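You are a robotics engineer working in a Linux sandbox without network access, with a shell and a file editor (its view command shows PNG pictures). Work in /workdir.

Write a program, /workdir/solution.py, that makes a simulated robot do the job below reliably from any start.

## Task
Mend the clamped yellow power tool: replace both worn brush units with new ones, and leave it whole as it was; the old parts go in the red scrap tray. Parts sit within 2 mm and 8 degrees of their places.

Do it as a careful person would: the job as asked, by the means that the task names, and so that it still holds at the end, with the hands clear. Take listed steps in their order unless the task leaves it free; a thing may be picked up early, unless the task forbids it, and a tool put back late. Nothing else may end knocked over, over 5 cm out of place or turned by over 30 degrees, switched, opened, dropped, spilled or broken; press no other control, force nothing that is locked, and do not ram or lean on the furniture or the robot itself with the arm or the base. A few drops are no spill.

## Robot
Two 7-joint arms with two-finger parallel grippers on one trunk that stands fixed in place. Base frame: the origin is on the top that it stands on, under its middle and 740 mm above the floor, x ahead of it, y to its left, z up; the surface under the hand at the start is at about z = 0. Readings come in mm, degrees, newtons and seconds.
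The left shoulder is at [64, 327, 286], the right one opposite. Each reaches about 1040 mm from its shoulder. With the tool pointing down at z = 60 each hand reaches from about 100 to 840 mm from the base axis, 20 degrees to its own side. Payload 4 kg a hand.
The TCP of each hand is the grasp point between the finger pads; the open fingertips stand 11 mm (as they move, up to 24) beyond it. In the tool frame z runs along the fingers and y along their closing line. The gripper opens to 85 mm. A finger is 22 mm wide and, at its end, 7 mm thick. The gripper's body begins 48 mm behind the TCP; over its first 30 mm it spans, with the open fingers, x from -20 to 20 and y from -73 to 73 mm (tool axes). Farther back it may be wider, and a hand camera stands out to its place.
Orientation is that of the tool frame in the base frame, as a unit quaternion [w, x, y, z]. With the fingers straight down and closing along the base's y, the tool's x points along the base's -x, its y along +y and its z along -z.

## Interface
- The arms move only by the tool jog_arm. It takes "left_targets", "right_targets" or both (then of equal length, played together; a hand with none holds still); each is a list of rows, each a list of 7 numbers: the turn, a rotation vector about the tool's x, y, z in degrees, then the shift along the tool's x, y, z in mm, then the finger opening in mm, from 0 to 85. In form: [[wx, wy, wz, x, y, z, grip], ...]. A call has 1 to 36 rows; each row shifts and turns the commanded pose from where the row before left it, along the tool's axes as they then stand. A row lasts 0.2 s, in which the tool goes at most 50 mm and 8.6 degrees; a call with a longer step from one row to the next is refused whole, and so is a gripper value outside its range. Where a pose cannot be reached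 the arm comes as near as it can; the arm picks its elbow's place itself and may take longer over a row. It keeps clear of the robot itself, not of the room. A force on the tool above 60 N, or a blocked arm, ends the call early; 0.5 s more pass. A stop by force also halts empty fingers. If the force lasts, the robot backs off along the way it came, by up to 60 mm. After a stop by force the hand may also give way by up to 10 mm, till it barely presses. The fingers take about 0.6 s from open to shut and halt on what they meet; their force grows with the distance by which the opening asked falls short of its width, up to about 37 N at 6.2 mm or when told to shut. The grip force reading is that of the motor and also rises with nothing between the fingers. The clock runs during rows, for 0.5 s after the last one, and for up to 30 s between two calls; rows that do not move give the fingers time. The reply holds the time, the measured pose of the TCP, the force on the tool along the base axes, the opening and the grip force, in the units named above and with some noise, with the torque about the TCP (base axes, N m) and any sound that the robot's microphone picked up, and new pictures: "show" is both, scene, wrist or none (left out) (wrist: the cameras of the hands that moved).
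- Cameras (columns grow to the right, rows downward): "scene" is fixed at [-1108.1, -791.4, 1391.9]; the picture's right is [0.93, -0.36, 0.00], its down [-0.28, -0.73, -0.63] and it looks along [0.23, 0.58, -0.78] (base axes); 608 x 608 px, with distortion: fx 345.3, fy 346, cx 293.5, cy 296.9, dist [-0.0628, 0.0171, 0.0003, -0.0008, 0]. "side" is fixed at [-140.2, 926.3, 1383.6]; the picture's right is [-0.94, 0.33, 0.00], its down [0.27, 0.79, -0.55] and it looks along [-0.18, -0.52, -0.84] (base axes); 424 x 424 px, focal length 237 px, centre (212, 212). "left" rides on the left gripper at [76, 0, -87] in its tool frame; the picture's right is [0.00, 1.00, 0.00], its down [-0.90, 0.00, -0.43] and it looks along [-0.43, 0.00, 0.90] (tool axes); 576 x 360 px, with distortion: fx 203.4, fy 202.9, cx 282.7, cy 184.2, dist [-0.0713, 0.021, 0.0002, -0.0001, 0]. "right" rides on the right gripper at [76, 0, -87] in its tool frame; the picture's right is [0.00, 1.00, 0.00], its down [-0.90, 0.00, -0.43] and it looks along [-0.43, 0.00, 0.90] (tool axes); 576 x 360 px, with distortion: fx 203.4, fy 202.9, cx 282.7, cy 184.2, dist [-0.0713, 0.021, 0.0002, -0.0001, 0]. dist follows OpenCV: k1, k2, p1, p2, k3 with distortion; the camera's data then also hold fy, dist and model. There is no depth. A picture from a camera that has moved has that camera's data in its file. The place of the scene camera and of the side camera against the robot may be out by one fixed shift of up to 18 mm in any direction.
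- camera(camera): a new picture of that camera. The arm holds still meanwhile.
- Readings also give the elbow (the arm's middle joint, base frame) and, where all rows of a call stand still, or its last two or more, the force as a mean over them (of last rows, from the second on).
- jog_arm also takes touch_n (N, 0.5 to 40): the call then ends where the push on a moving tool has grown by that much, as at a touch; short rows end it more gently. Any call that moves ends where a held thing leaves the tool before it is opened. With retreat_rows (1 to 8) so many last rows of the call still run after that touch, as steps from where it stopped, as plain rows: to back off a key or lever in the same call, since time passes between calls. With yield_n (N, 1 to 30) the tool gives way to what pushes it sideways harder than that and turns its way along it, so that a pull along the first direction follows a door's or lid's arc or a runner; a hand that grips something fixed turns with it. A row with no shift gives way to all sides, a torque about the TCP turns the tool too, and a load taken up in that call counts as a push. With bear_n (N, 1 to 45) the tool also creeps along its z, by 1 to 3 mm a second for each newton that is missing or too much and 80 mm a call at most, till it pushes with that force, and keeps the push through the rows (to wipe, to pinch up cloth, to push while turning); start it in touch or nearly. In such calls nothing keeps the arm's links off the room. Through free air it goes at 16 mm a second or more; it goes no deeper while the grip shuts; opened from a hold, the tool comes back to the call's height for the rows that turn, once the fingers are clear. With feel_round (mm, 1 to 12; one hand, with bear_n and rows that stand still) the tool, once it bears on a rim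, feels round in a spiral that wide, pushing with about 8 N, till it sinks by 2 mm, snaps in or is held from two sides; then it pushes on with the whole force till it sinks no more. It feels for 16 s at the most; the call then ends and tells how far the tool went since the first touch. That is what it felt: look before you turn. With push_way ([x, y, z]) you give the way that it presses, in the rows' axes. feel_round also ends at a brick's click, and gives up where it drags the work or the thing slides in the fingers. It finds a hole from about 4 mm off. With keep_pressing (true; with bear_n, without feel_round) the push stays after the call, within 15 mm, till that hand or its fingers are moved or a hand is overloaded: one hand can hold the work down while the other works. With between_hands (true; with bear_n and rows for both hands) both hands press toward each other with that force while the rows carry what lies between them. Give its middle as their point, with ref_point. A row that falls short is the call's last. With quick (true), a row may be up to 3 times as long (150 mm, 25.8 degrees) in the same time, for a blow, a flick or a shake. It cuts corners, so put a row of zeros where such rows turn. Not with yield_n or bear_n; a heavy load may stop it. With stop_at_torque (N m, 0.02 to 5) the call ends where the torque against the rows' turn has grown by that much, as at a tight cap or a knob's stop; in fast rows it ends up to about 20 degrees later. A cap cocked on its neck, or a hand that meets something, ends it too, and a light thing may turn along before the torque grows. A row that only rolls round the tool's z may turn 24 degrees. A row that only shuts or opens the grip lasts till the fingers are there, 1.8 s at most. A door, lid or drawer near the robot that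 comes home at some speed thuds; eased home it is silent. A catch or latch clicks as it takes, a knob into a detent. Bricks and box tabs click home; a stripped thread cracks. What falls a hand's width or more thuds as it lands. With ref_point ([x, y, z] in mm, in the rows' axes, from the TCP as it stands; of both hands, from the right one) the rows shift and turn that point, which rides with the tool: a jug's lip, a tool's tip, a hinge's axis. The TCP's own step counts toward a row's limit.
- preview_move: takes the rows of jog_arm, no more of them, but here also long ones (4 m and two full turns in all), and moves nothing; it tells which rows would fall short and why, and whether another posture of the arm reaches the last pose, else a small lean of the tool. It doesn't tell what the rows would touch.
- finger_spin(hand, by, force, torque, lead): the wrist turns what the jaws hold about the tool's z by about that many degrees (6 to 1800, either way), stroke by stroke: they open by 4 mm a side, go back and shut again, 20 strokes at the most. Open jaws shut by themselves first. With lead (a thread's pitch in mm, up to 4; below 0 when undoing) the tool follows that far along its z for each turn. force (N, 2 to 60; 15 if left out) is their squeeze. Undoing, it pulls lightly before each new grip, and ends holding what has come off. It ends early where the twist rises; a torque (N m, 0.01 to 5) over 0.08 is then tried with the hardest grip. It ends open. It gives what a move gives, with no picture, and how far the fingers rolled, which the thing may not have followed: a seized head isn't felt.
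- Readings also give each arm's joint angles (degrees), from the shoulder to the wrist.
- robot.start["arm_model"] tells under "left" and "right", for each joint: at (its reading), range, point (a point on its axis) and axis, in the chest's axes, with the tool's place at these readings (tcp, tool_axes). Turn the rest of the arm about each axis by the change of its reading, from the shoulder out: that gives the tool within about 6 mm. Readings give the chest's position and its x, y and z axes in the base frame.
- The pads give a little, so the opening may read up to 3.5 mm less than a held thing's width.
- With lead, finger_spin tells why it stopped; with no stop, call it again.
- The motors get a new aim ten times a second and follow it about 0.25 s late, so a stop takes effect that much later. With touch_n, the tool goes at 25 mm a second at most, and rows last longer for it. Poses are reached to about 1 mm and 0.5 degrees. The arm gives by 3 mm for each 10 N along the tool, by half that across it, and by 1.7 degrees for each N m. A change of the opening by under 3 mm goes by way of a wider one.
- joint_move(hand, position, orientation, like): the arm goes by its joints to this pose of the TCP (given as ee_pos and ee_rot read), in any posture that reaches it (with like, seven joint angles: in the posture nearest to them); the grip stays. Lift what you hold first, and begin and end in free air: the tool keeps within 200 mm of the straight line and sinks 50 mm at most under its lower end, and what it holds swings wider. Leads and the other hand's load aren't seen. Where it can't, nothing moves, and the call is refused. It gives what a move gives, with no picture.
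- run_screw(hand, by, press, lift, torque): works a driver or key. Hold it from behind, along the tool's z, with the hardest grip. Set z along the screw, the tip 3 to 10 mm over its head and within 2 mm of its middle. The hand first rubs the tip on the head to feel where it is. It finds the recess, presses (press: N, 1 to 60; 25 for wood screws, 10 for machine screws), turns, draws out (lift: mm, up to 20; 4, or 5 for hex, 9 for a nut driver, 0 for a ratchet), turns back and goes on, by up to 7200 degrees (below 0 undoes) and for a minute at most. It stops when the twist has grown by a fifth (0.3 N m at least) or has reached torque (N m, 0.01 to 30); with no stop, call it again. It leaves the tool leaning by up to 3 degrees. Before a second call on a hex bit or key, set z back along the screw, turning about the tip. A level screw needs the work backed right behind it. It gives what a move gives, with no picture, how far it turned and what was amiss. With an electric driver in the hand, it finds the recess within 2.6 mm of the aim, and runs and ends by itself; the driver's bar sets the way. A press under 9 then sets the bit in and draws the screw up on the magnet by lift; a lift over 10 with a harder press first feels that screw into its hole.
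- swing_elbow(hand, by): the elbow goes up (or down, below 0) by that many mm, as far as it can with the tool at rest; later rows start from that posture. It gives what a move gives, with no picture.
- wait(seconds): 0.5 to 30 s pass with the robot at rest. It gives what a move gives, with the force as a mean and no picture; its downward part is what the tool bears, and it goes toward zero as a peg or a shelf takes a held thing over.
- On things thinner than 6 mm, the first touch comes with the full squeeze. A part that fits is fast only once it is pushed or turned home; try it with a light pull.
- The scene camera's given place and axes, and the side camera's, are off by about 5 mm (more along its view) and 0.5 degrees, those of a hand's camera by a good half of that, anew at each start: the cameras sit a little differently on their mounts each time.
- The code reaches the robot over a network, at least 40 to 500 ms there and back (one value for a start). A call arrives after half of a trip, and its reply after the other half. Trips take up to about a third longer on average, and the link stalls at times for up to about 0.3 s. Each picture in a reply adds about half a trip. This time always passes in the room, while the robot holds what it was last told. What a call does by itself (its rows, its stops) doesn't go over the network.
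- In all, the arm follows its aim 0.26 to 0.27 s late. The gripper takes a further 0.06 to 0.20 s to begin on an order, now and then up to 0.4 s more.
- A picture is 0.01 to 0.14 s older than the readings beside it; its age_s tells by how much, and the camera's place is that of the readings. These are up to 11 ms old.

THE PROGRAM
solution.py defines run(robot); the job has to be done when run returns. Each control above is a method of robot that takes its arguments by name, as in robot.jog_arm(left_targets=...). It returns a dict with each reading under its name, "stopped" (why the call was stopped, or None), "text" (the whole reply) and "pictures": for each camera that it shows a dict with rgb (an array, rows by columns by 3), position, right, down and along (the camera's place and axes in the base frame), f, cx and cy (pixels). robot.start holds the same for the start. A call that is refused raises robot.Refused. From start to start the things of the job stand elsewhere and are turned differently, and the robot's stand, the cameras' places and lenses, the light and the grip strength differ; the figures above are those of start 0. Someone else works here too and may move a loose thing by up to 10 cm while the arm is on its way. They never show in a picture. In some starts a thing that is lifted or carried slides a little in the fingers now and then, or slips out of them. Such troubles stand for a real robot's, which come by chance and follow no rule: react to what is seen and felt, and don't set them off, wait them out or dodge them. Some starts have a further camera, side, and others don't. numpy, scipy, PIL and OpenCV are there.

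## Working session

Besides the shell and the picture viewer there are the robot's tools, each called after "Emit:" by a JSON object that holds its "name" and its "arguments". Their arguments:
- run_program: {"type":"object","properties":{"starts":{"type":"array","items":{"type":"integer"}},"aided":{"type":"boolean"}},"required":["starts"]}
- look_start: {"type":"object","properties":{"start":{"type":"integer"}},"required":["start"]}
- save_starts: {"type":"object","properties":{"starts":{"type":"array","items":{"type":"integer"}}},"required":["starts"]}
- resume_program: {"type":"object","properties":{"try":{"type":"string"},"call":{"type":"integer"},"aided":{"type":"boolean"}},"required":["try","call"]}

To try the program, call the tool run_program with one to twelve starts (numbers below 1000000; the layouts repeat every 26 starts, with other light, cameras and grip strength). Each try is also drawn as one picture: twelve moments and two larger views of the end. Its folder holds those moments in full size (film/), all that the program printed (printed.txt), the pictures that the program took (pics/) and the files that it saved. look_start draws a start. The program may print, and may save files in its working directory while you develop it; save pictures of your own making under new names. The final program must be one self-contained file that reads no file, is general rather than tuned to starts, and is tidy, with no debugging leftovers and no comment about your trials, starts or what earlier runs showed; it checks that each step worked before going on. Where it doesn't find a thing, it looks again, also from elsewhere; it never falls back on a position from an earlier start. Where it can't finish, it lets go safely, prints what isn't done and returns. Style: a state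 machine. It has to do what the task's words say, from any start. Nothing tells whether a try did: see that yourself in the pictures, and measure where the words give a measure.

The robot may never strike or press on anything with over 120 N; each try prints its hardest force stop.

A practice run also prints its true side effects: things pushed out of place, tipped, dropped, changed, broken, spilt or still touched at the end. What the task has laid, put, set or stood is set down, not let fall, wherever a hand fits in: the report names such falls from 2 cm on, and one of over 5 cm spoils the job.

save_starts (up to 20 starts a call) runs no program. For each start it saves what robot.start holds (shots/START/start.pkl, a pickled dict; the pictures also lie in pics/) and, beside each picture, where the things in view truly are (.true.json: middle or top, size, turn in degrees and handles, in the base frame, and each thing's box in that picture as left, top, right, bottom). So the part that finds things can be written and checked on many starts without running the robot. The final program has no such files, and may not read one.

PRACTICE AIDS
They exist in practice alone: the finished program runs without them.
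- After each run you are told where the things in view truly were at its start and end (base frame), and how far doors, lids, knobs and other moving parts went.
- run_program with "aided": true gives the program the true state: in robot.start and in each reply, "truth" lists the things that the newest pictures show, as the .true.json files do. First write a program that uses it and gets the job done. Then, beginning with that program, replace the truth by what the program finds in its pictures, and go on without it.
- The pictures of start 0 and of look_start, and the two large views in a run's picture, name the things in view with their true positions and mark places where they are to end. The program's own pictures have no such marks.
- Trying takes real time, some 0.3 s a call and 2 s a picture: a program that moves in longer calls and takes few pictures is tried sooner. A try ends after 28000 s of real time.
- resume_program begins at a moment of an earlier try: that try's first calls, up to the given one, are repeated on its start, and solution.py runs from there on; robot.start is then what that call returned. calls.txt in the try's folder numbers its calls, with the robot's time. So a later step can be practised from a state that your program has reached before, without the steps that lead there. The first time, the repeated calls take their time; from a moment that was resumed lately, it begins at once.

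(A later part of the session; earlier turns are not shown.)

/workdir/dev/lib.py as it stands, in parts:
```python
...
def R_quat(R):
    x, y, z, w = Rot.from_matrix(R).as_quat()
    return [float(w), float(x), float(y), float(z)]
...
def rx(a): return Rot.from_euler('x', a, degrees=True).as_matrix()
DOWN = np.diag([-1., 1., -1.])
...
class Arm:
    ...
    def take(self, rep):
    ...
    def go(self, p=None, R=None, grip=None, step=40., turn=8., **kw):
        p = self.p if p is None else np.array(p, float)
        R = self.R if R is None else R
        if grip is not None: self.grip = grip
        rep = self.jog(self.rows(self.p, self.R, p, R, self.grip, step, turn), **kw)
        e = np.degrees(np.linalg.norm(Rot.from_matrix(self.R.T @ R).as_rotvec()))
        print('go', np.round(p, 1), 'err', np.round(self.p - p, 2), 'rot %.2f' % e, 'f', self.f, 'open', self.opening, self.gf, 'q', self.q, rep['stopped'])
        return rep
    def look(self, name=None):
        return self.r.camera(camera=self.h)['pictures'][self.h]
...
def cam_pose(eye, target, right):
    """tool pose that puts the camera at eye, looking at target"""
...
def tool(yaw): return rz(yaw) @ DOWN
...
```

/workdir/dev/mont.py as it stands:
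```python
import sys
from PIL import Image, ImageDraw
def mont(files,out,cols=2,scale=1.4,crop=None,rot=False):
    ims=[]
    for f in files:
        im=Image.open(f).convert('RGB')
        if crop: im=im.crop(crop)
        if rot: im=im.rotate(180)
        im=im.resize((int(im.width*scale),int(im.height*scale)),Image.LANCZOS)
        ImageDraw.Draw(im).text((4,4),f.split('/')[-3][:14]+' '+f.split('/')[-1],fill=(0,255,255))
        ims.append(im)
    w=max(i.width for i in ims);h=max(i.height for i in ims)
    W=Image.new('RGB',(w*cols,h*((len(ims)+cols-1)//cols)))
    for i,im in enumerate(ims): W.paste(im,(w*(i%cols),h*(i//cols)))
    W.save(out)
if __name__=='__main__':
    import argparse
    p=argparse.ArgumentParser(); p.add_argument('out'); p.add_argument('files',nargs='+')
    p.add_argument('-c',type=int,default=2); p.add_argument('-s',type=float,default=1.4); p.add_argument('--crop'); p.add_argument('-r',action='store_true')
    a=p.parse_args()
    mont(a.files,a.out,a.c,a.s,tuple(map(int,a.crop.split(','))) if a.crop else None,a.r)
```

View /workdir/pics/m1.png

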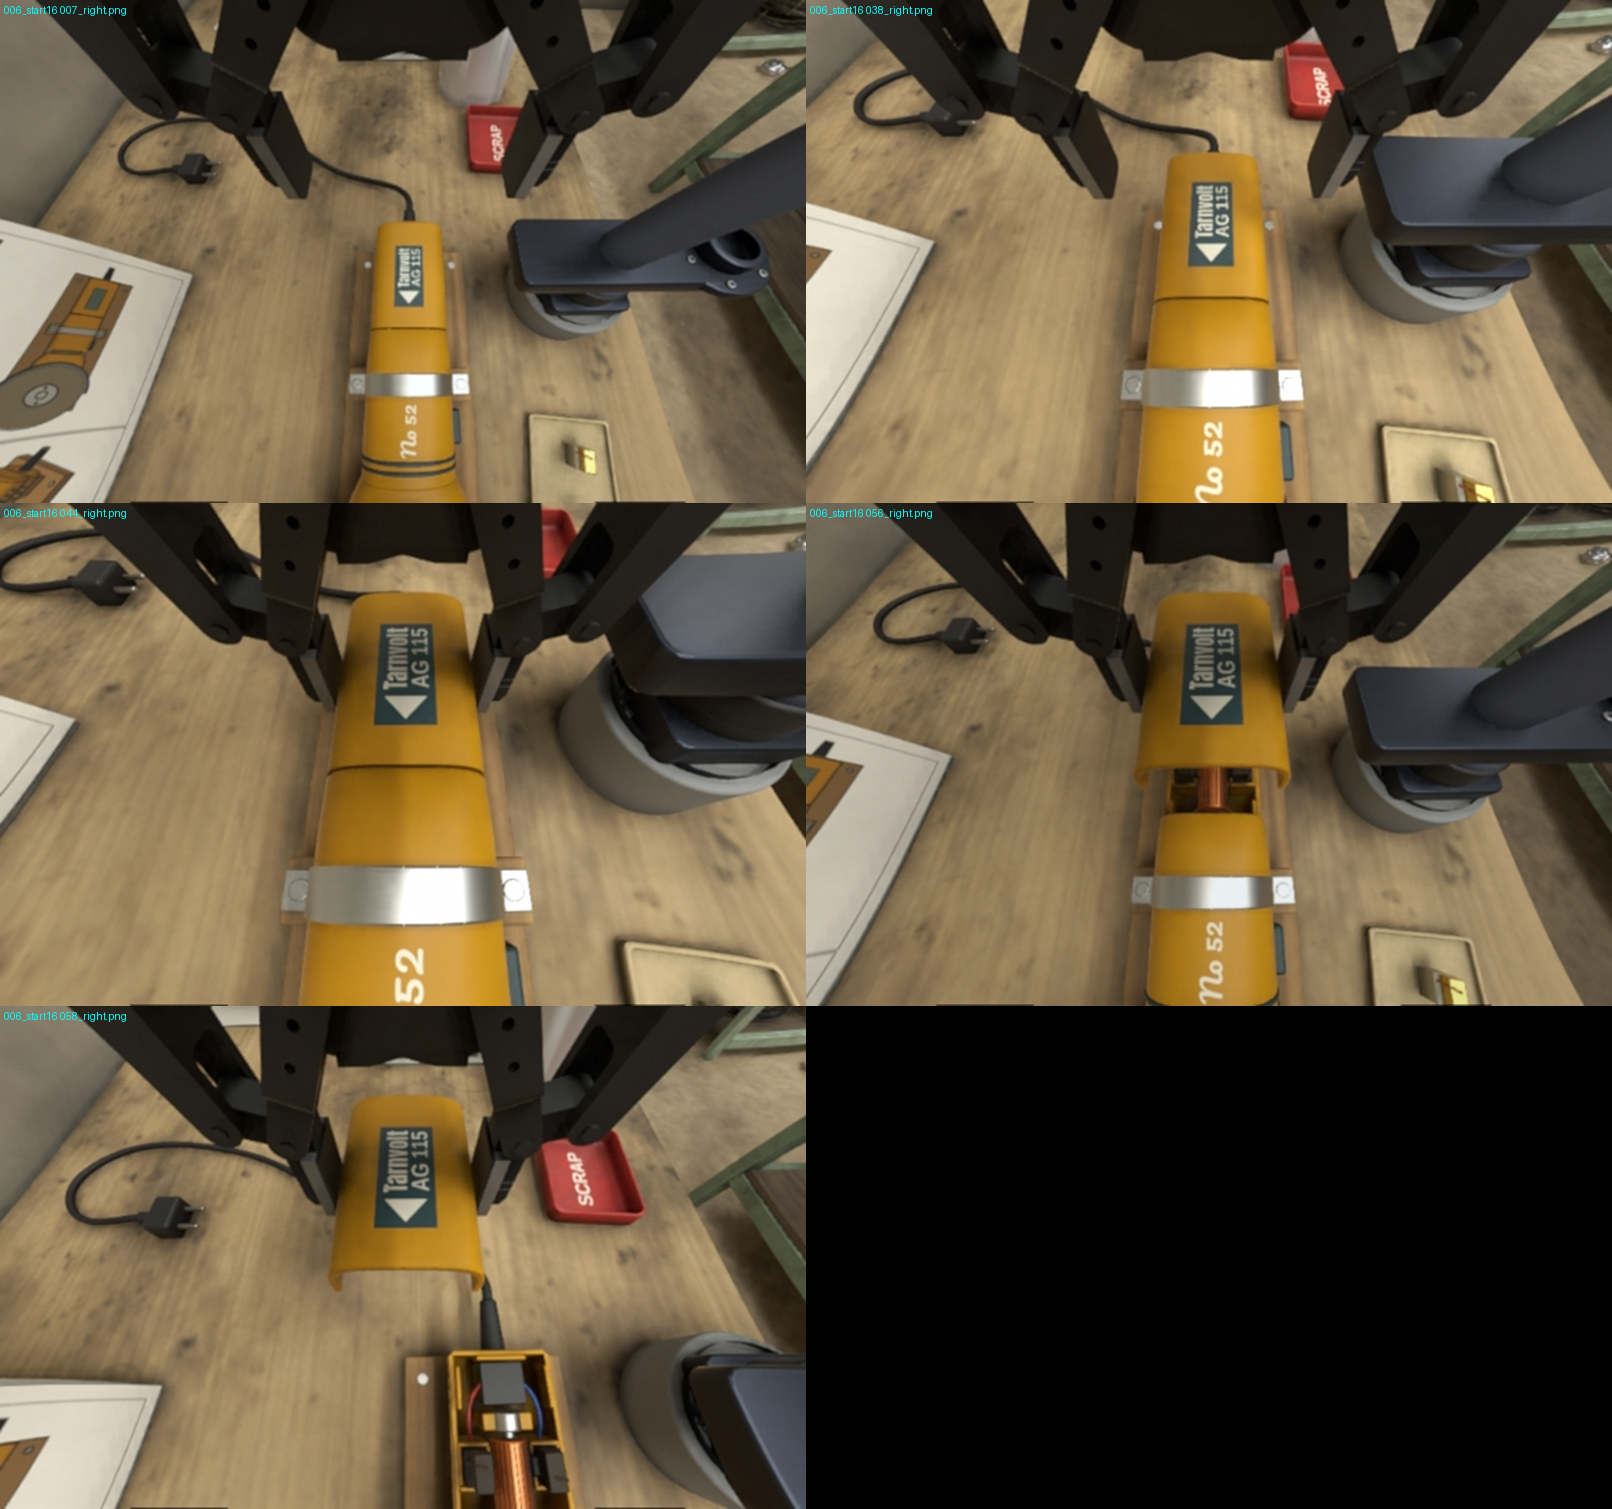

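View /workdir/runs/006_start16/film.png

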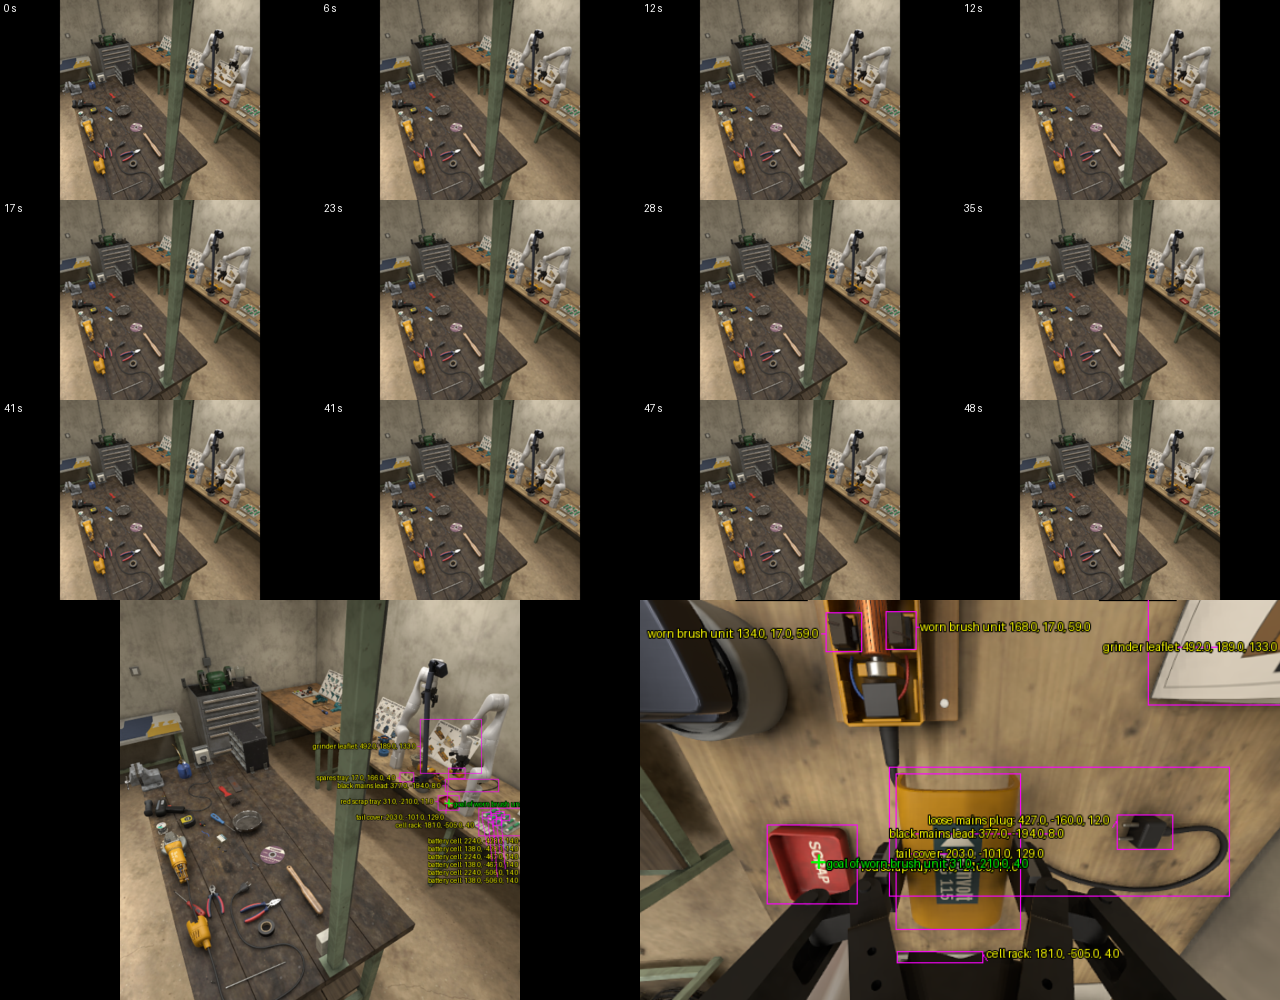

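```bash
cd /workdir; cat runs/006_start16/calls.txt | tail -22; cat > dev/geo.py <<'EOF'
import numpy as np, json, cv2
from PIL import Image
def load(path):
    d=json.load(open(path.replace('.png','.json')))
    d['rgb']=np.array(Image.open(path).convert('RGB'))
    return d
def camRt(c):
    R=np.array([c['right'],c['down'],c['along']],float)
    u,_,v=np.linalg.svd(R)
    return u@v, np.array(c['position'],float)
def project(c,P):
    R,t=camRt(c)
    Q=(np.asarray(P,float)-t)@R.T
    x=Q[...,0]/Q[...,2]; y=Q[...,1]/Q[...,2]
    k1,k2,p1,p2,k3=c.get('dist',[0]*5)
    r2=x*x+y*y; s=1+k1*r2+k2*r2*r2+k3*r2**3
    xd=x*s+2*p1*x*y+p2*(r2+2*x*x); yd=y*s+p1*(r2+2*y*y)+2*p2*x*y
    return np.stack([c['f']*xd+c['cx'],c.get('fy',c['f'])*yd+c['cy']],-1)
def ray(c,uv):
    R,t=camRt(c)
    K=np.array([[c['f'],0,c['cx']],[0,c.get('fy',c['f']),c['cy']],[0,0,1]])
    p=cv2.undistortPointsIter(np.asarray(uv,float).reshape(-1,1,2),K,np.array(c.get('dist',[0.]*5),float),None,None,(cv2.TERM_CRITERIA_COUNT,30,0)).reshape(-1,2)
    d=np.c_[p,np.ones(len(p))]@R
    return t,d/np.linalg.norm(d,axis=1)[:,None]
def onplane(c,uv,z):
    t,d=ray(c,uv)
    return t+d*((z-t[2])/d[:,2])[:,None]
def ortho(c,xr,yr,z,res):
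    """picture with x up, y left"""
    xs=np.arange(xr[1],xr[0],-res); ys=np.arange(yr[1],yr[0],-res)
    X,Y=np.meshgrid(xs,ys,indexing='ij')
    uv=project(c,np.stack([X,Y,np.full_like(X,z,dtype=float)],-1)).astype(np.float32)
    return cv2.remap(c['rgb'],uv[...,0],uv[...,1],cv2.INTER_CUBIC)
def grid(im,xr,yr,res,step):
    im=im.copy()
    for x in np.arange(np.ceil(xr[0]/step)*step,xr[1],step):
        r=int(round((xr[1]-x)/res)); cv2.line(im,(0,r),(12,r),(0,255,255),1); cv2.putText(im,'%g'%x,(14,r+4),0,0.4,(0,255,255),1)
        for y in np.arange(np.ceil(yr[0]/step)*step,yr[1],step):
            cv2.circle(im,(int(round((yr[1]-y)/res)),r),1,(0,255,255),-1)
    for y in np.arange(np.ceil(yr[0]/step)*step,yr[1],step):
        cc=int(round((yr[1]-y)/res)); cv2.line(im,(cc,0),(cc,12),(0,255,255),1); cv2.putText(im,'%g'%y,(cc-10,26),0,0.4,(0,255,255),1)
    return im
EOF
python3 -c "
import sys; sys.path.insert(0,'dev')
from geo import *
c=load('runs/005_start16/pics/011_right.png')
xr=(-80,480); yr=(-380,340)
Image.fromarray(grid(ortho(c,xr,yr,0,0.6),xr,yr,0.6,50)).save('pics/m1.png')
"
```

```text
29 26.5 s jog_arm
30 27.3 s jog_arm
31 28.3 s jog_arm
32 29.1 s jog_arm
33 29.1 s camera
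34 32.2 s jog_arm
35 33.0 s jog_arm
36 34.7 s jog_arm
37 35.7 s jog_arm
38 35.8 s camera
39 37.0 s jog_arm
40 38.2 s jog_arm
41 39.4 s jog_arm
42 40.5 s jog_arm
43 41.7 s jog_arm
44 42.9 s jog_arm
45 44.1 s jog_arm
46 45.3 s jog_arm
47 47.1 s jog_arm
48 47.1 s camera
49 48.4 s jog_arm
50 48.4 s camera
```

View /workdir/pics/m1.png

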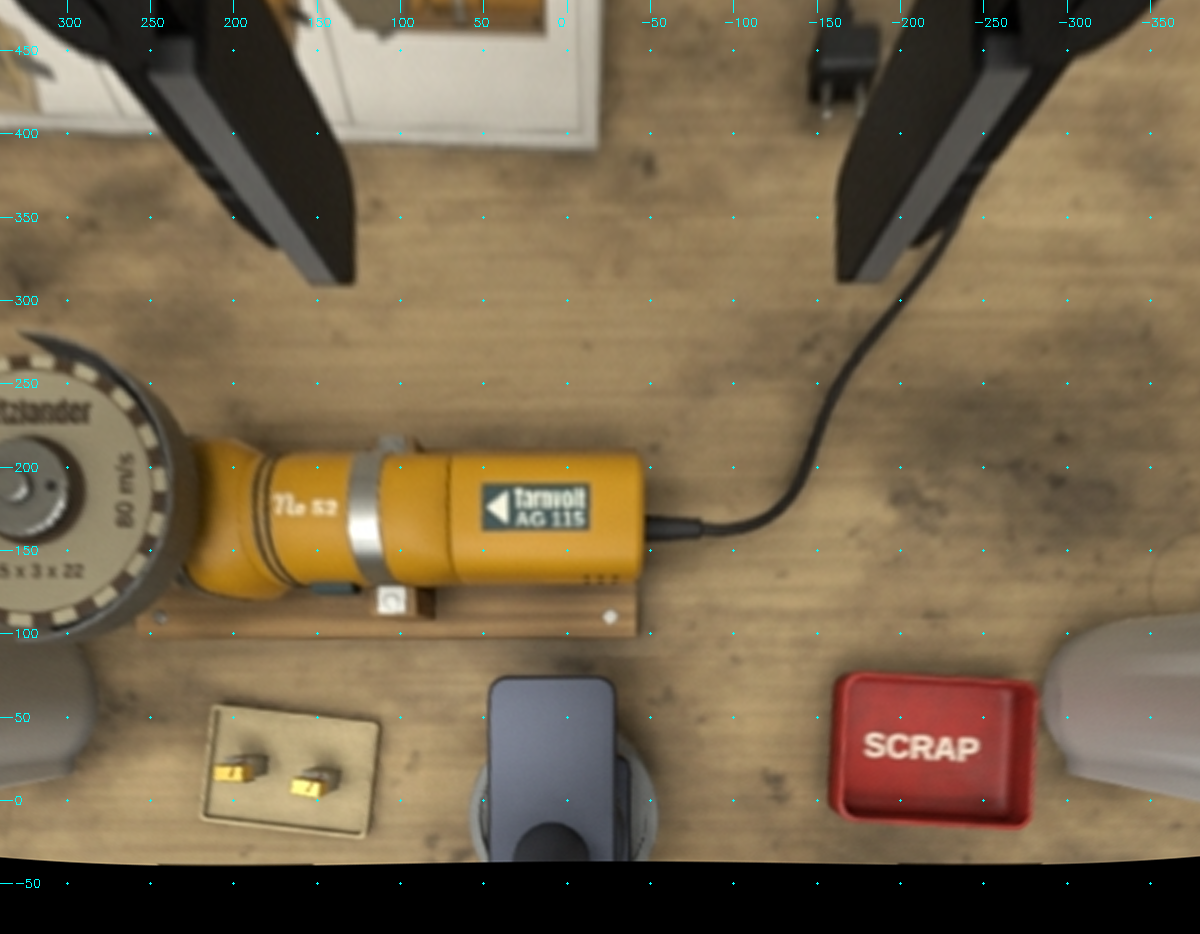

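```bash
cd /workdir; cat >> dev/lib.py <<'EOF'

def preview(a, pts):
    rows = []; p, R = a.p, a.R
    for q, S in pts:
        q = np.array(q, float)
        rv = Rot.from_matrix(R.T @ S).as_rotvec(degrees=True)
        rows.append([*map(float, rv), *map(float, R.T @ (q - p)), float(a.grip)]); p, R = q, S
    rep = a.r.preview_move(**{a.h + '_targets': rows})
    print('preview', a.h, [np.round(q).tolist() for q, S in pts], '\n    ', rep['text'])
EOF
cat > dev/e3.py <<'EOF'
def run(robot):
    r = Arm(robot, 'right'); r.grip = 50
    l = Arm(robot, 'left')
    r.go([350, -300, 250], tool(-90))
    l.go([330, 300, 350], tool(0))
    l.go([170, 60, 260], tool(0))
    for yaw in (0, 90, -90):
        preview(l, [([170, -210, 200], tool(yaw)), ([31, -210, 150], tool(yaw)), ([31, -210, 30], tool(yaw))])
        preview(l, [([170, 166, 260], tool(yaw)), ([17, 166, 200], tool(yaw)), ([17, 166, 35], tool(yaw))])
    l.go([168, 17, 160], tool(0)); l.look()
    l.go([168, 17, 110], tool(0)); l.look()
    l.go([227, 17, 100], tool(0)); l.look()
    for eye, tgt, right in [([151, 17, 160], [181, 17, 60], [0, 1, 0]), ([100, 17, 140], [185, 17, 80], [0, 1, 0]), ([120, 17, 125], [185, 17, 95], [0, 1, 0])]:
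        p, R = cam_pose(np.array(eye, float), tgt, right); print(p)
        preview(l, [(p, R)])
    l.go([151, 17, 140], tool(0))
    l.go([151, 17, 110], tool(90)); l.look()
    l.go([151, 60, 110], tool(90)); l.look()
    l.go([151, 17, 140], tool(0))
    l.go([151, 17, 110], tool(-90)); l.look()
    l.go([151, -40, 100], tool(-90)); l.look()
    l.go([134, 17, 110], tool(-179)); l.look()
EOF
cat dev/lib.py dev/e3.py > solution.py
```

```text
(no output)
```

Emit:
{"name": "resume_program", "arguments": {"try": "006_start16", "call": 49, "aided": true}}

```text
start 16: the program ran to its end; ended at 70 s after 30 calls; force stops 0; side effects: tail cover is still touched; picture: runs/007_start16/film.png
truly, at the start (base frame, mm): tail cover middle [151.0, 5.0, 68.0], turned -90.0 degrees; scrap tray top [31.0, -210.0, 4.0], turned -93.0 degrees; grinder leaflet middle [492.0, 189.0, 133.0], turned -92.0 degrees; loose mains plug middle [427.0, -160.0, 12.0], turned -90.0 degrees; black mains lead middle [377.0, -194.0, 8.0]
truly, at the end (base frame, mm): new brush unit middle [20.0, 187.0, 17.0], turned -93.0 degrees; tail cover middle [347.0, -301.0, 242.0], turned -90.0 degrees; worn brush unit middle [168.0, 17.0, 59.0], turned -90.0 degrees; worn brush unit middle [134.0, 17.0, 59.0], turned 90.0 degrees; scrap tray top [31.0, -210.0, 4.0], turned -93.0 degrees; spares tray middle [17.0, 166.0, 4.0], turned -97.0 degrees; black mains lead middle [377.0, -194.0, 8.0]; red scrap tray middle [31.0, -210.0, 11.0], turned -93.0 degrees; loose mains plug middle [427.0, -160.0, 12.0], turned -90.0 degrees; battery cell middle [224.0, -428.0, 14.0], turned 0.0 degrees; battery cell middle [224.0, -467.0, 14.0], turned 0.0 degrees; battery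 cell middle [224.0, -506.0, 14.0], turned 180.0 degrees; battery cell middle [138.0, -428.0, 14.0], turned 180.0 degrees; battery cell middle [138.0, -467.0, 14.0], turned 180.0 degrees; battery cell middle [224.0, -545.0, 14.0], turned 0.0 degrees; cell rack middle [181.0, -505.0, 4.0], turned -90.0 degrees
 posture of the arm reaches the last pose)
preview left [[170, 166, 260], [17, 166, 200], [17, 166, 35]] 
     left hand would fall short: row 2, 3 (row 2: the arm would meet the robot's body; short by 83.0 mm and 0.0 degrees; no clear posture reaches the last pose from here; it does with the tool turned by [15.0, 0.0, 0.0] degrees about the base axes)
go [168.  17. 160.] err [ 34.1  90.4 119.4] rot 0.11 f [-0.1  0.1  0.3] open 85.2 0.1 q [128.3, 44.2, 124.7, 117.0, -34.9, 91.5, -175.3] None
go [168.  17. 110.] err [ 34.1  90.4 169.4] rot 0.16 f [ 0.3  0.  -0.3] open 85.2 0.1 q [128.3, 44.2, 124.7, 117.0, -34.9, 91.5, -175.3] None
go [227.  17. 100.] err [-24.9  90.4 179.4] rot 0.16 f [ 0.3 -0.2 -0.8] open 85.2 0.0 q [128.3, 44.2, 124.7, 117.0, -34.9, 91.5, -175.3] None
[212.85673098  17.          62.43594498]
preview left [[213.0, 17.0, 62.0]] 
     left hand would fall short: row 1 (row 1: the arm would meet the robot's body; short by 234.0 mm and 9.0 degrees; another posture of the arm reaches the last pose)
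[208.86639958  17.         101.35925671]
preview left [[209.0, 17.0, 101.0]] 
     left hand would fall short: row 1 (row 1: the arm would meet the robot's body; short by 199.0 mm and 29.0 degrees; another posture of the arm reaches the last pose)
[234.06684611  17.         106.73104768]
preview left [[234.0, 17.0, 107.0]] 
     left hand would fall short: row 1 (row 1: the arm would meet the robot's body; short by 197.0 mm and 40.0 degrees; another posture of the arm reaches the last pose)
go [151.  17. 140.] err [ 51.1  90.4 139.4] rot 0.16 f [ 0.1 -0.2  0.1] open 85.2 0.1 q [128.3, 44.2, 124.7, 117.0, -34.9, 91.5, -175.3] None
go [151.  17. 110.] err [ 51.1  90.4 169.4] rot 90.00 f [-0.4  0.9 -0.2] open 85.2 0.1 q [128.3, 44.2, 124.7, 117.0, -34.9, 91.5, -175.3] None
go [151.  60. 110.] err [ 51.1  47.4 169.4] rot 90.00 f [0.3 0.1 0. ] open 85.2 0.2 q [128.3, 44.2, 124.7, 117.0, -34.9, 91.5, -175.3] None
go [151.  17. 140.] err [ 51.1  90.4 139.4] rot 0.16 f [ 0.  -0.6 -0.6] open 85.2 0.0 q [128.3, 44.2, 124.7, 117.0, -34.9, 91.5, -175.3] None
go [151.  17. 110.] err [1.  0.3 3.4] rot 0.24 f [ 0.1 -0.2 -0.2] open 85.2 0.1 q [125.7, 41.1, 79.0, 126.2, -50.2, 57.2, -106.7] None
go [151. -40. 100.] err [-0.7  0.3  0.1] rot 0.18 f [-0.1 -0.2 -0.7] open 85.2 0.1 q [120.7, 42.8, 68.4, 117.8, -50.1, 55.6, -115.1] None
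go [134.  17. 110.] err [-1.9 -0.9 -1.5] rot 0.42 f [ 0.3  0.1 -0.5] open 85.2 0.2 q [113.2, 25.6, 48.4, 127.2, -31.1, 39.3, -44.0] None
```

```bash
cd /workdir; head -18 runs/007_start16/printed.txt; F=($(ls runs/007_start16/pics/*_left.png)); echo ${F[@]}; python3 dev/mont.py pics/m1.png ${F[@]: -4} -r; ls runs/007_start16/film
```

```text
go [ 350. -300.  250.] err [-2.5  0.2  1.9] rot 0.11 f [-1.  -1.  -1.2] open 58.1 23.3 q [29.6, 0.7, 24.6, 116.8, -0.5, 62.5, 85.2] None
go [330. 300. 350.] err [ 0.3  1.  -2.5] rot 0.16 f [ 0.5  0.8 -0.2] open 85.2 0.0 q [86.6, 32.7, 124.9, 105.5, -26.4, 94.1, -139.0] None
go [170.  60. 260.] err [31.9 47.2 19.2] rot 0.26 f [-0.2 -0.5  0.1] open 85.2 0.1 q [128.3, 44.3, 124.6, 117.0, -34.9, 91.5, -175.5] None
preview left [[170, -210, 200], [31, -210, 150], [31, -210, 30]] 
     left hand would fall short: row 1, 2, 3 (row 1: the arm would meet the robot's body; short by 329.0 mm and 0.0 degrees; no clear posture reaches the last pose from here; it does with the tool turned by [-15.0, 0.0, 0.0] degrees about the base axes)
preview left [[170, 166, 260], [17, 166, 200], [17, 166, 35]] 
     left hand would fall short: row 2, 3 (row 2: the arm would meet the robot's body; short by 103.0 mm and 0.0 degrees; no clear posture reaches the last pose from here; it does with the tool turned by [15.0, 0.0, 0.0] degrees about the base axes)
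preview left [[170, -210, 200], [31, -210, 150], [31, -210, 30]] 
     left hand would fall short: row 1, 2, 3 (row 1: the arm would meet the robot's body; short by 329.0 mm and 90.0 degrees; no clear posture reaches the last pose from here; it does with the tool turned by [0.0, -15.0, 0.0] degrees about the base axes)
preview left [[170, 166, 260], [17, 166, 200], [17, 166, 35]] 
     left hand would fall short: row 1, 2, 3 (row 1: the arm would meet the robot's body; short by 70.0 mm and 90.0 degrees; no clear posture reaches the last pose from here; it does with the tool turned by [15.0, 0.0, 0.0] degrees about the base axes)
preview left [[170, -210, 200], [31, -210, 150], [31, -210, 30]] 
     left hand would fall short: row 2 (row 2: the arm would meet the robot's body; short by 47.0 mm and 0.0 degrees; another posture of the arm reaches the last pose)
preview left [[170, 166, 260], [17, 166, 200], [17, 166, 35]] 
     left hand would fall short: row 2, 3 (row 2: the arm would meet the robot's body; short by 83.0 mm and 0.0 degrees; no clear posture reaches the last pose from here; it does with the tool turned by [15.0, 0.0, 0.0] degrees about the base axes)
go [168.  17. 160.] err [ 34.1  90.4 119.4] rot 0.11 f [-0.1  0.1  0.3] open 85.2 0.1 q [128.3, 44.2, 124.7, 117.0, -34.9, 91.5, -175.3] None
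go [168.  17. 110.] err [ 34.1  90.4 169.4] rot 0.16 f [ 0.3  0.  -0.3] open 85.2 0.1 q [128.3, 44.2, 124.7, 117.0, -34.9, 91.5, -175.3] None
go [227.  17. 100.] err [-24.9  90.4 179.4] rot 0.16 f [ 0.3 -0.2 -0.8] open 85.2 0.0 q [128.3, 44.2, 124.7, 117.0, -34.9, 91.5, -175.3] None
runs/007_start16/pics/070_left.png runs/007_start16/pics/072_left.png runs/007_start16/pics/075_left.png runs/007_start16/pics/081_left.png runs/007_start16/pics/083_left.png runs/007_start16/pics/087_left.png runs/007_start16/pics/089_left.png runs/007_start16/pics/091_left.png
00_0s.png
01_6s.png
02_12s.png
03_17s.png
04_22s.png
05_28s.png
06_40s.png
07_46s.png
08_53s.png
09_59s.png
10_65s.png
11_70s.png
```

View /workdir/pics/m1.png

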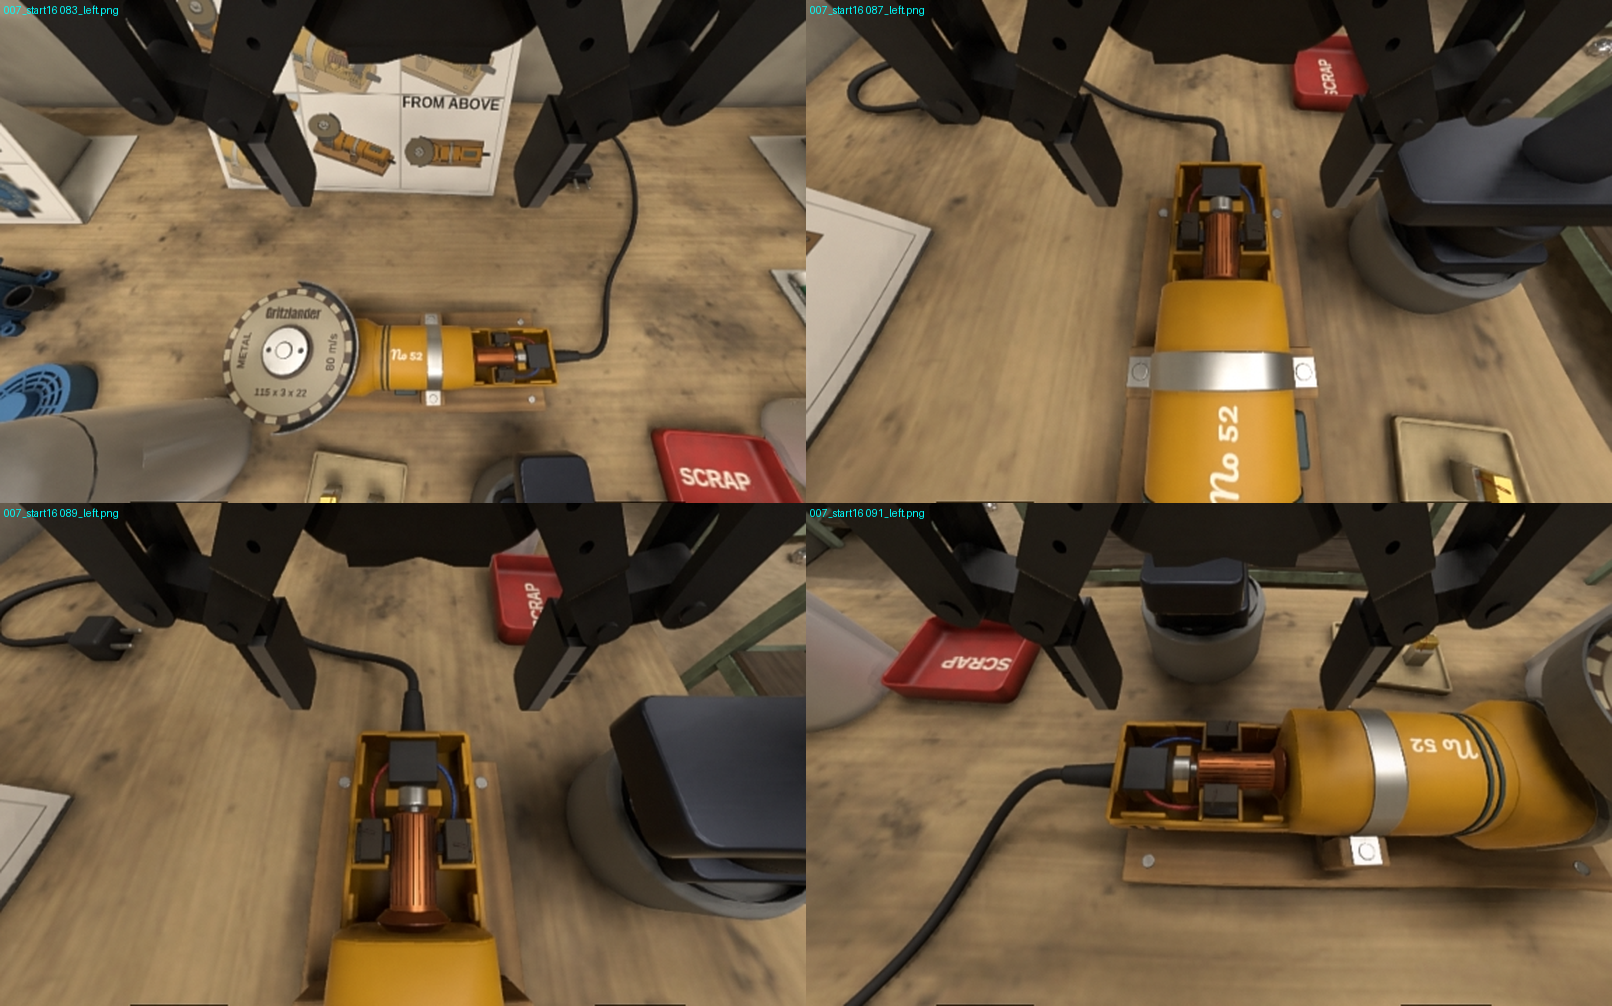

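```bash
cd /workdir; python3 - <<'EOF'
import sys; sys.path.insert(0,'dev')
from geo import *
ims=[]
for s,cam in [(0,'scene'),(12,'scene'),(0,'side'),(1,'side'),(5,'scene'),(7,'side')]:
    c=load(f'shots/{s}/pics/000_{cam}.png')
    ctr=project(c,[100,0,430]); h=130 if cam=='scene' else 100
    x0,y0=int(ctr[0]-h),int(ctr[1]-h); k=560/(2*h)
    im=np.array(Image.fromarray(c['rgb']).crop((x0,y0,x0+2*h,y0+2*h)).resize((560,560),Image.LANCZOS))
    for z in range(0,1101,100):
        p=(project(c,[0,0,z])-[x0,y0]+.5)*k
        cv2.circle(im,tuple(int(v) for v in p),2,(0,255,0),-1); cv2.putText(im,str(z),(int(p[0])+4,int(p[1])),0,0.35,(0,255,0))
    cv2.putText(im,str(c['position']),(4,14),0,0.45,(0,255,255))
    ims.append(im)
Image.fromarray(np.vstack([np.hstack(ims[:3]),np.hstack(ims[3:])])).save('pics/m1.png')
EOF
```

```text
(no output)
```

View /workdir/pics/m1.png

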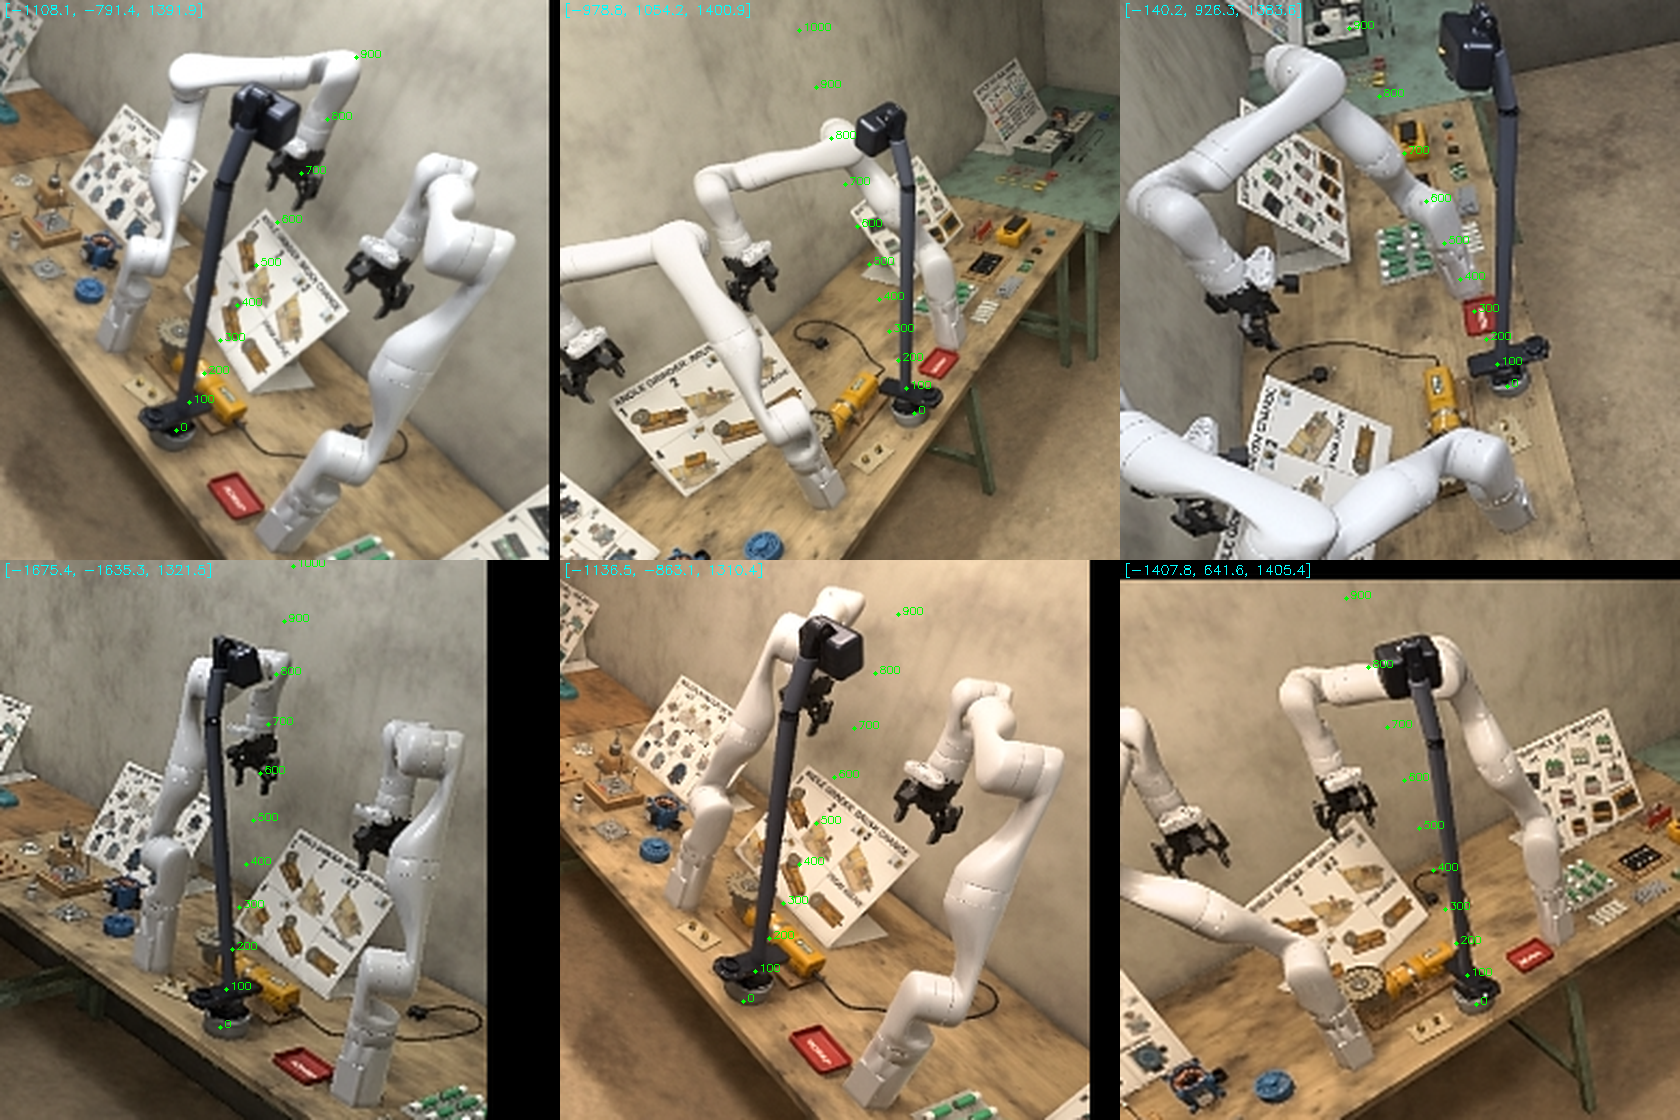

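```bash
cd /workdir; cat > dev/kin.py <<'EOF'
import numpy as np, pickle
from scipy.spatial.transform import Rotation as Rot
from scipy.optimize import least_squares
class Kin:
    def __init__(s, start, hand):
        m = start['arm_model'][hand]
        s.at = np.array(m['at']); s.lim = np.array(m['range']); s.off = np.array(start['chest position'])
        s.pt = np.array(m['point']) + s.off; s.ax = np.array(m['axis']); s.ax /= np.linalg.norm(s.ax, axis=1)[:, None]
        s.tcp = np.array(m['tcp']) + s.off; s.R = np.array(m['tool_axes']).T
    def fk(s, q, full=False):
        R = np.eye(3); t = np.zeros(3); pts = []; axs = []
        for i in range(7):
            pts.append(R @ s.pt[i] + t); axs.append(R @ s.ax[i])
            S = Rot.from_rotvec(s.ax[i] * np.radians(q[i] - s.at[i])).as_matrix()
            t = t + R @ (s.pt[i] - S @ s.pt[i]); R = R @ S
        if full: return R @ s.tcp + t, R @ s.R, np.array(pts), np.array(axs)
        return R @ s.tcp + t, R @ s.R
    def ik(s, p, R, q0, w=0.02):
        q0 = np.array(q0, float)
        def f(q):
            a, B = s.fk(q)
            return np.r_[a - p, Rot.from_matrix(R.T @ B).as_rotvec(degrees=True) * 3, w * (q - q0)]
        r = least_squares(f, np.clip(q0, s.lim[:, 0] + 1, s.lim[:, 1] - 1), bounds=(s.lim[:, 0], s.lim[:, 1]))
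        return r.x, np.linalg.norm(r.fun[:6])
EOF
python3 - <<'EOF'
import sys; sys.path.insert(0,'dev')
from kin import *
from lib import *
np.set_printoptions(precision=1,suppress=True,linewidth=150)
st=pickle.load(open('shots/16/start.pkl','rb'))
kr=Kin(st,'right'); kl=Kin(st,'left')
print(kr.fk([75.9, 27.1, 1.6, 123.0, -1.4, 30.1, 16.7]))
print(kl.fk([113.2, 25.6, 48.4, 127.2, -31.1, 39.3, -44.0]))
for name,k,q0 in (('R',kr,[76,20,0,110,0,50,60]),('L',kl,[76,20,0,110,0,50,-60])):
    for p in ([151,5,80],[17,166,35],[17,166,150],[31,-210,30],[31,-210,120]):
        for R,n in ((tool(0),'0'),(tool(-90),'-90'),(tool(90),'90'),(tool(180),'180')):
            q,e=k.ik(np.array(p,float),R,q0); print(name,p,n,q,round(e,1),k.fk(q,True)[2][3])
EOF
```

```text
(array([150.7,   5.5,  78.1]), array([[ 0.,  1., -0.],
       [ 1., -0., -0.],
       [-0., -0., -1.]]))
(array([132.2,  16.1, 108.4]), array([[ 1.,  0., -0.],
       [ 0., -1., -0.],
       [-0.,  0., -1.]]))
R [151, 5, 80] 0 [ 64.8  27.7 -13.  122.8  11.8  30.7  93.5] 0.0 [ 147.7 -156.8  659.1]
R [151, 5, 80] -90 [ 84.7  26.9  13.3 123.5 -11.8  30.8  27.4] 0.0 [  83.4 -139.7  660.3]
R [151, 5, 80] 90 [ 46.4  33.  -38.7 122.1  35.2  36.3 160. ] 0.0 [ 220.7 -170.9  640.6]
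R [151, 5, 80] 180 [103.5  30.6  39.3 124.2 -33.3  36.  -40.3] 0.0 [  16.1 -116.9  646. ]
R [17, 166, 35] 0 [88.9 45.3 -9.5 95.  10.4 40.6 76.5] 0.0 [ 71.5 -32.  582.6]
R [17, 166, 35] -90 [103.4  44.9  13.6  95.7 -14.7  41.1   7.6] 0.0 [ -3.5 -38.5 582.5]
R [17, 166, 35] 90 [ 76.4  49.3 -30.5  94.5  32.7  45.4 148.3] 0.0 [140.7 -23.7 562.7]
R [17, 166, 35] 180 [115.5  48.2  33.8  96.3 -34.9  46.5 -65.8] 0.0 [-70.3 -42.  563.5]
R [17, 166, 150] 0 [ 88.   34.9 -10.9  89.2   7.4  56.6  79. ] 0.0 [ 73.8 -90.9 631.7]
R [17, 166, 150] -90 [101.9  34.2  11.3  89.8  -7.6  56.7   1.6] 0.0 [ 16.2 -96.3 632.9]
R [17, 166, 150] 90 [ 75.1  38.6 -32.8  88.7  23.1  59.6 156.1] 0.0 [133.1 -80.5 616.6]
R [17, 166, 150] 180 [115.9  37.   34.3  90.5 -23.1  59.8 -75.2] 0.0 [-45.9 -97.1 619.8]
R [31, -210, 30] 0 [ 56.3  70.6 -84.3 145.   67.4  70.2 -13.9] 52.3 [288.5  -7.9 431.5]
R [31, -210, 30] -90 [  56.2   70.3  -84.   145.    67.4   69.8 -103.6] 52.2 [288.1  -8.7 433.8]
R [31, -210, 30] 90 [ 56.2  70.9 -84.6 145.   67.4  70.6  75.9] 52.3 [289.1  -7.2 429.1]
R [31, -210, 30] 180 [  61.2   48.5  -60.6  145.    61.    43.1 -175. ] 52.8 [217.4 -61.  568.6]
R [31, -210, 120] 0 [ 31.9  20.6 -86.3 145.   26.9  44.5  39.5] 29.2 [ 186.5 -264.5  681.9]
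R [31, -210, 120] -90 [ 31.9  19.2 -85.1 145.   25.4  43.8 -47.9] 29.2 [ 178.  -269.8  685.3]
R [31, -210, 120] 90 [ 32.1  22.2 -87.7 145.   28.6  45.5 126.7] 29.2 [ 195.8 -258.4  677.7]
R [31, -210, 120] 180 [  31.9   17.9  -83.9  145.    23.9   43.2 -135.6] 29.2 [ 170.5 -274.4  688.1]
L [151, 5, 80] 0 [ 40.4  35.3 -47.1 123.7  42.5  38.8  62.8] 0.0 [247.  180.6 631.9]
L [151, 5, 80] -90 [  97.3   28.    30.9  125.7  -26.5   32.6 -136.7] 0.0 [ 40.8 130.6 655.8]
L [151, 5, 80] 90 [ 57.6  28.1 -21.9 124.2  20.   30.9  -4.5] 0.0 [170.  167.5 658. ]
L [151, 5, 80] 180 [ 77.6  25.9   4.5 125.   -4.1  29.2 -70. ] 0.0 [104.8 151.2 664. ]
L [17, 166, 35] 0 [ 56.7  67.1 -84.5 145.   72.   68.  -15.5] 28.2 [280.6  14.2 455.4]
L [17, 166, 35] -90 [ 110.3   28.4    9.5  145.   -16.6   17.2 -175. ] 33.6 [ -4.5 139.5 655.3]
L [17, 166, 35] 90 [  56.7   66.5  -84.   145.    71.9   67.3 -105.2] 28.3 [279.8  15.6 459. ]
L [17, 166, 35] 180 [  65.6   41.2  -54.2  145.    63.2   34.7 -175. ] 29.0 [180.2  84.2 605.5]
L [17, 166, 150] 0 [ 97.8  -3.4  -6.  144.9  -0.5  38.4  76.5] 0.1 [ 68.8 354.4 705.7]
L [17, 166, 150] -90 [ 175.     4.    82.1  144.3   -9.1   40.  -175. ] 19.1 [ 25.6 316.1 705. ]
L [17, 166, 150] 90 [ 91.8  -3.3 -11.7 144.8  -1.1  38.5 -12.6] 0.0 [ 66.2 355.2 705.7]
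L [17, 166, 150] 180 [  85.8   -3.2  -17.3  144.6   -1.5   38.5 -101.8] 0.0 [ 63.7 355.9 705.7]
L [31, -210, 30] 0 [ 74.1  54.8 -34.4  84.9  36.   51.7  60.1] 0.0 [159.9   3.2 531.3]
L [31, -210, 30] -90 [ 107.9   51.    26.2   86.5  -27.1   48.9 -162.1] 0.0 [-35.6  15.4 548.4]
L [31, -210, 30] 90 [ 83.7  50.6 -16.2  85.3  17.3  46.6 -16.2] 0.0 [101.2   8.6 554.2]
L [31, -210, 30] 180 [ 96.2  49.    5.7  86.   -6.   45.3 -88.2] 0.0 [ 30.9  13.1 561.1]
L [31, -210, 120] 0 [ 73.3  47.  -36.4  80.9  29.5  61.7  65. ] 0.0 [153.9  39.7 575.6]
L [31, -210, 120] -90 [ 107.7   42.8   25.9   82.7  -20.3   59.2 -167.3] 0.0 [-21.8  53.7 592.4]
L [31, -210, 120] 90 [ 83.4  42.8 -16.8  81.4  13.4  57.8 -13.2] 0.0 [ 98.2  48.2 595.9]
L [31, -210, 120] 180 [ 95.6  41.2   4.6  82.1  -3.7  56.8 -90.1] 0.0 [ 38.2  53.  601.7]
```

```bash
cd /workdir; cat > dev/e4.py <<'EOF'
def run(robot):
    r = Arm(robot, 'right'); l = Arm(robot, 'left')
    r.go([230, -10, 300], DOWN)
    r.go([170, 60, 220], DOWN)
    for yaw in (0, -45, -90, -135, -180, 45):
        preview(r, [([150, 100, 220], tool(yaw)), ([17, 150, 200], tool(yaw)), ([17, 150, 35], tool(yaw)), ([17, 195, 35], tool(yaw))])
    for tilt in (20, 25, 30, 35):
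      for yaw in (0, -90, -180):
        preview(r, [([150, -50, 200], tool(yaw)), ([60, -170, 150], rx(-tilt) @ tool(yaw)), ([31, -200, 30], rx(-tilt) @ tool(yaw))])
    r.go([350, -300, 300], DOWN)
    l.take(robot.joint_move(hand='left', position=[250, 150, 320], orientation=R_quat(tool(0)), like=[45, 0, 0, 110, 0, 70, 135]))
    print(l.p, l.q)
    l.go([170, 0, 220], DOWN)
    for yaw in (0, 45, 90, 135, 180, -45):
        preview(l, [([150, -100, 220], tool(yaw)), ([31, -190, 200], tool(yaw)), ([31, -190, 30], tool(yaw)), ([31, -230, 30], tool(yaw))])
    for tilt in (10, 15, 20):
      for yaw in (0, 90, 180):
        preview(l, [([150, 50, 220], tool(yaw)), ([30, 140, 200], rx(tilt) @ tool(yaw)), ([17, 150, 35], rx(tilt) @ tool(yaw)), ([17, 195, 35], rx(tilt) @ tool(yaw))])
EOF
cat dev/lib.py dev/e4.py > solution.py
```

```text
(no output)
```

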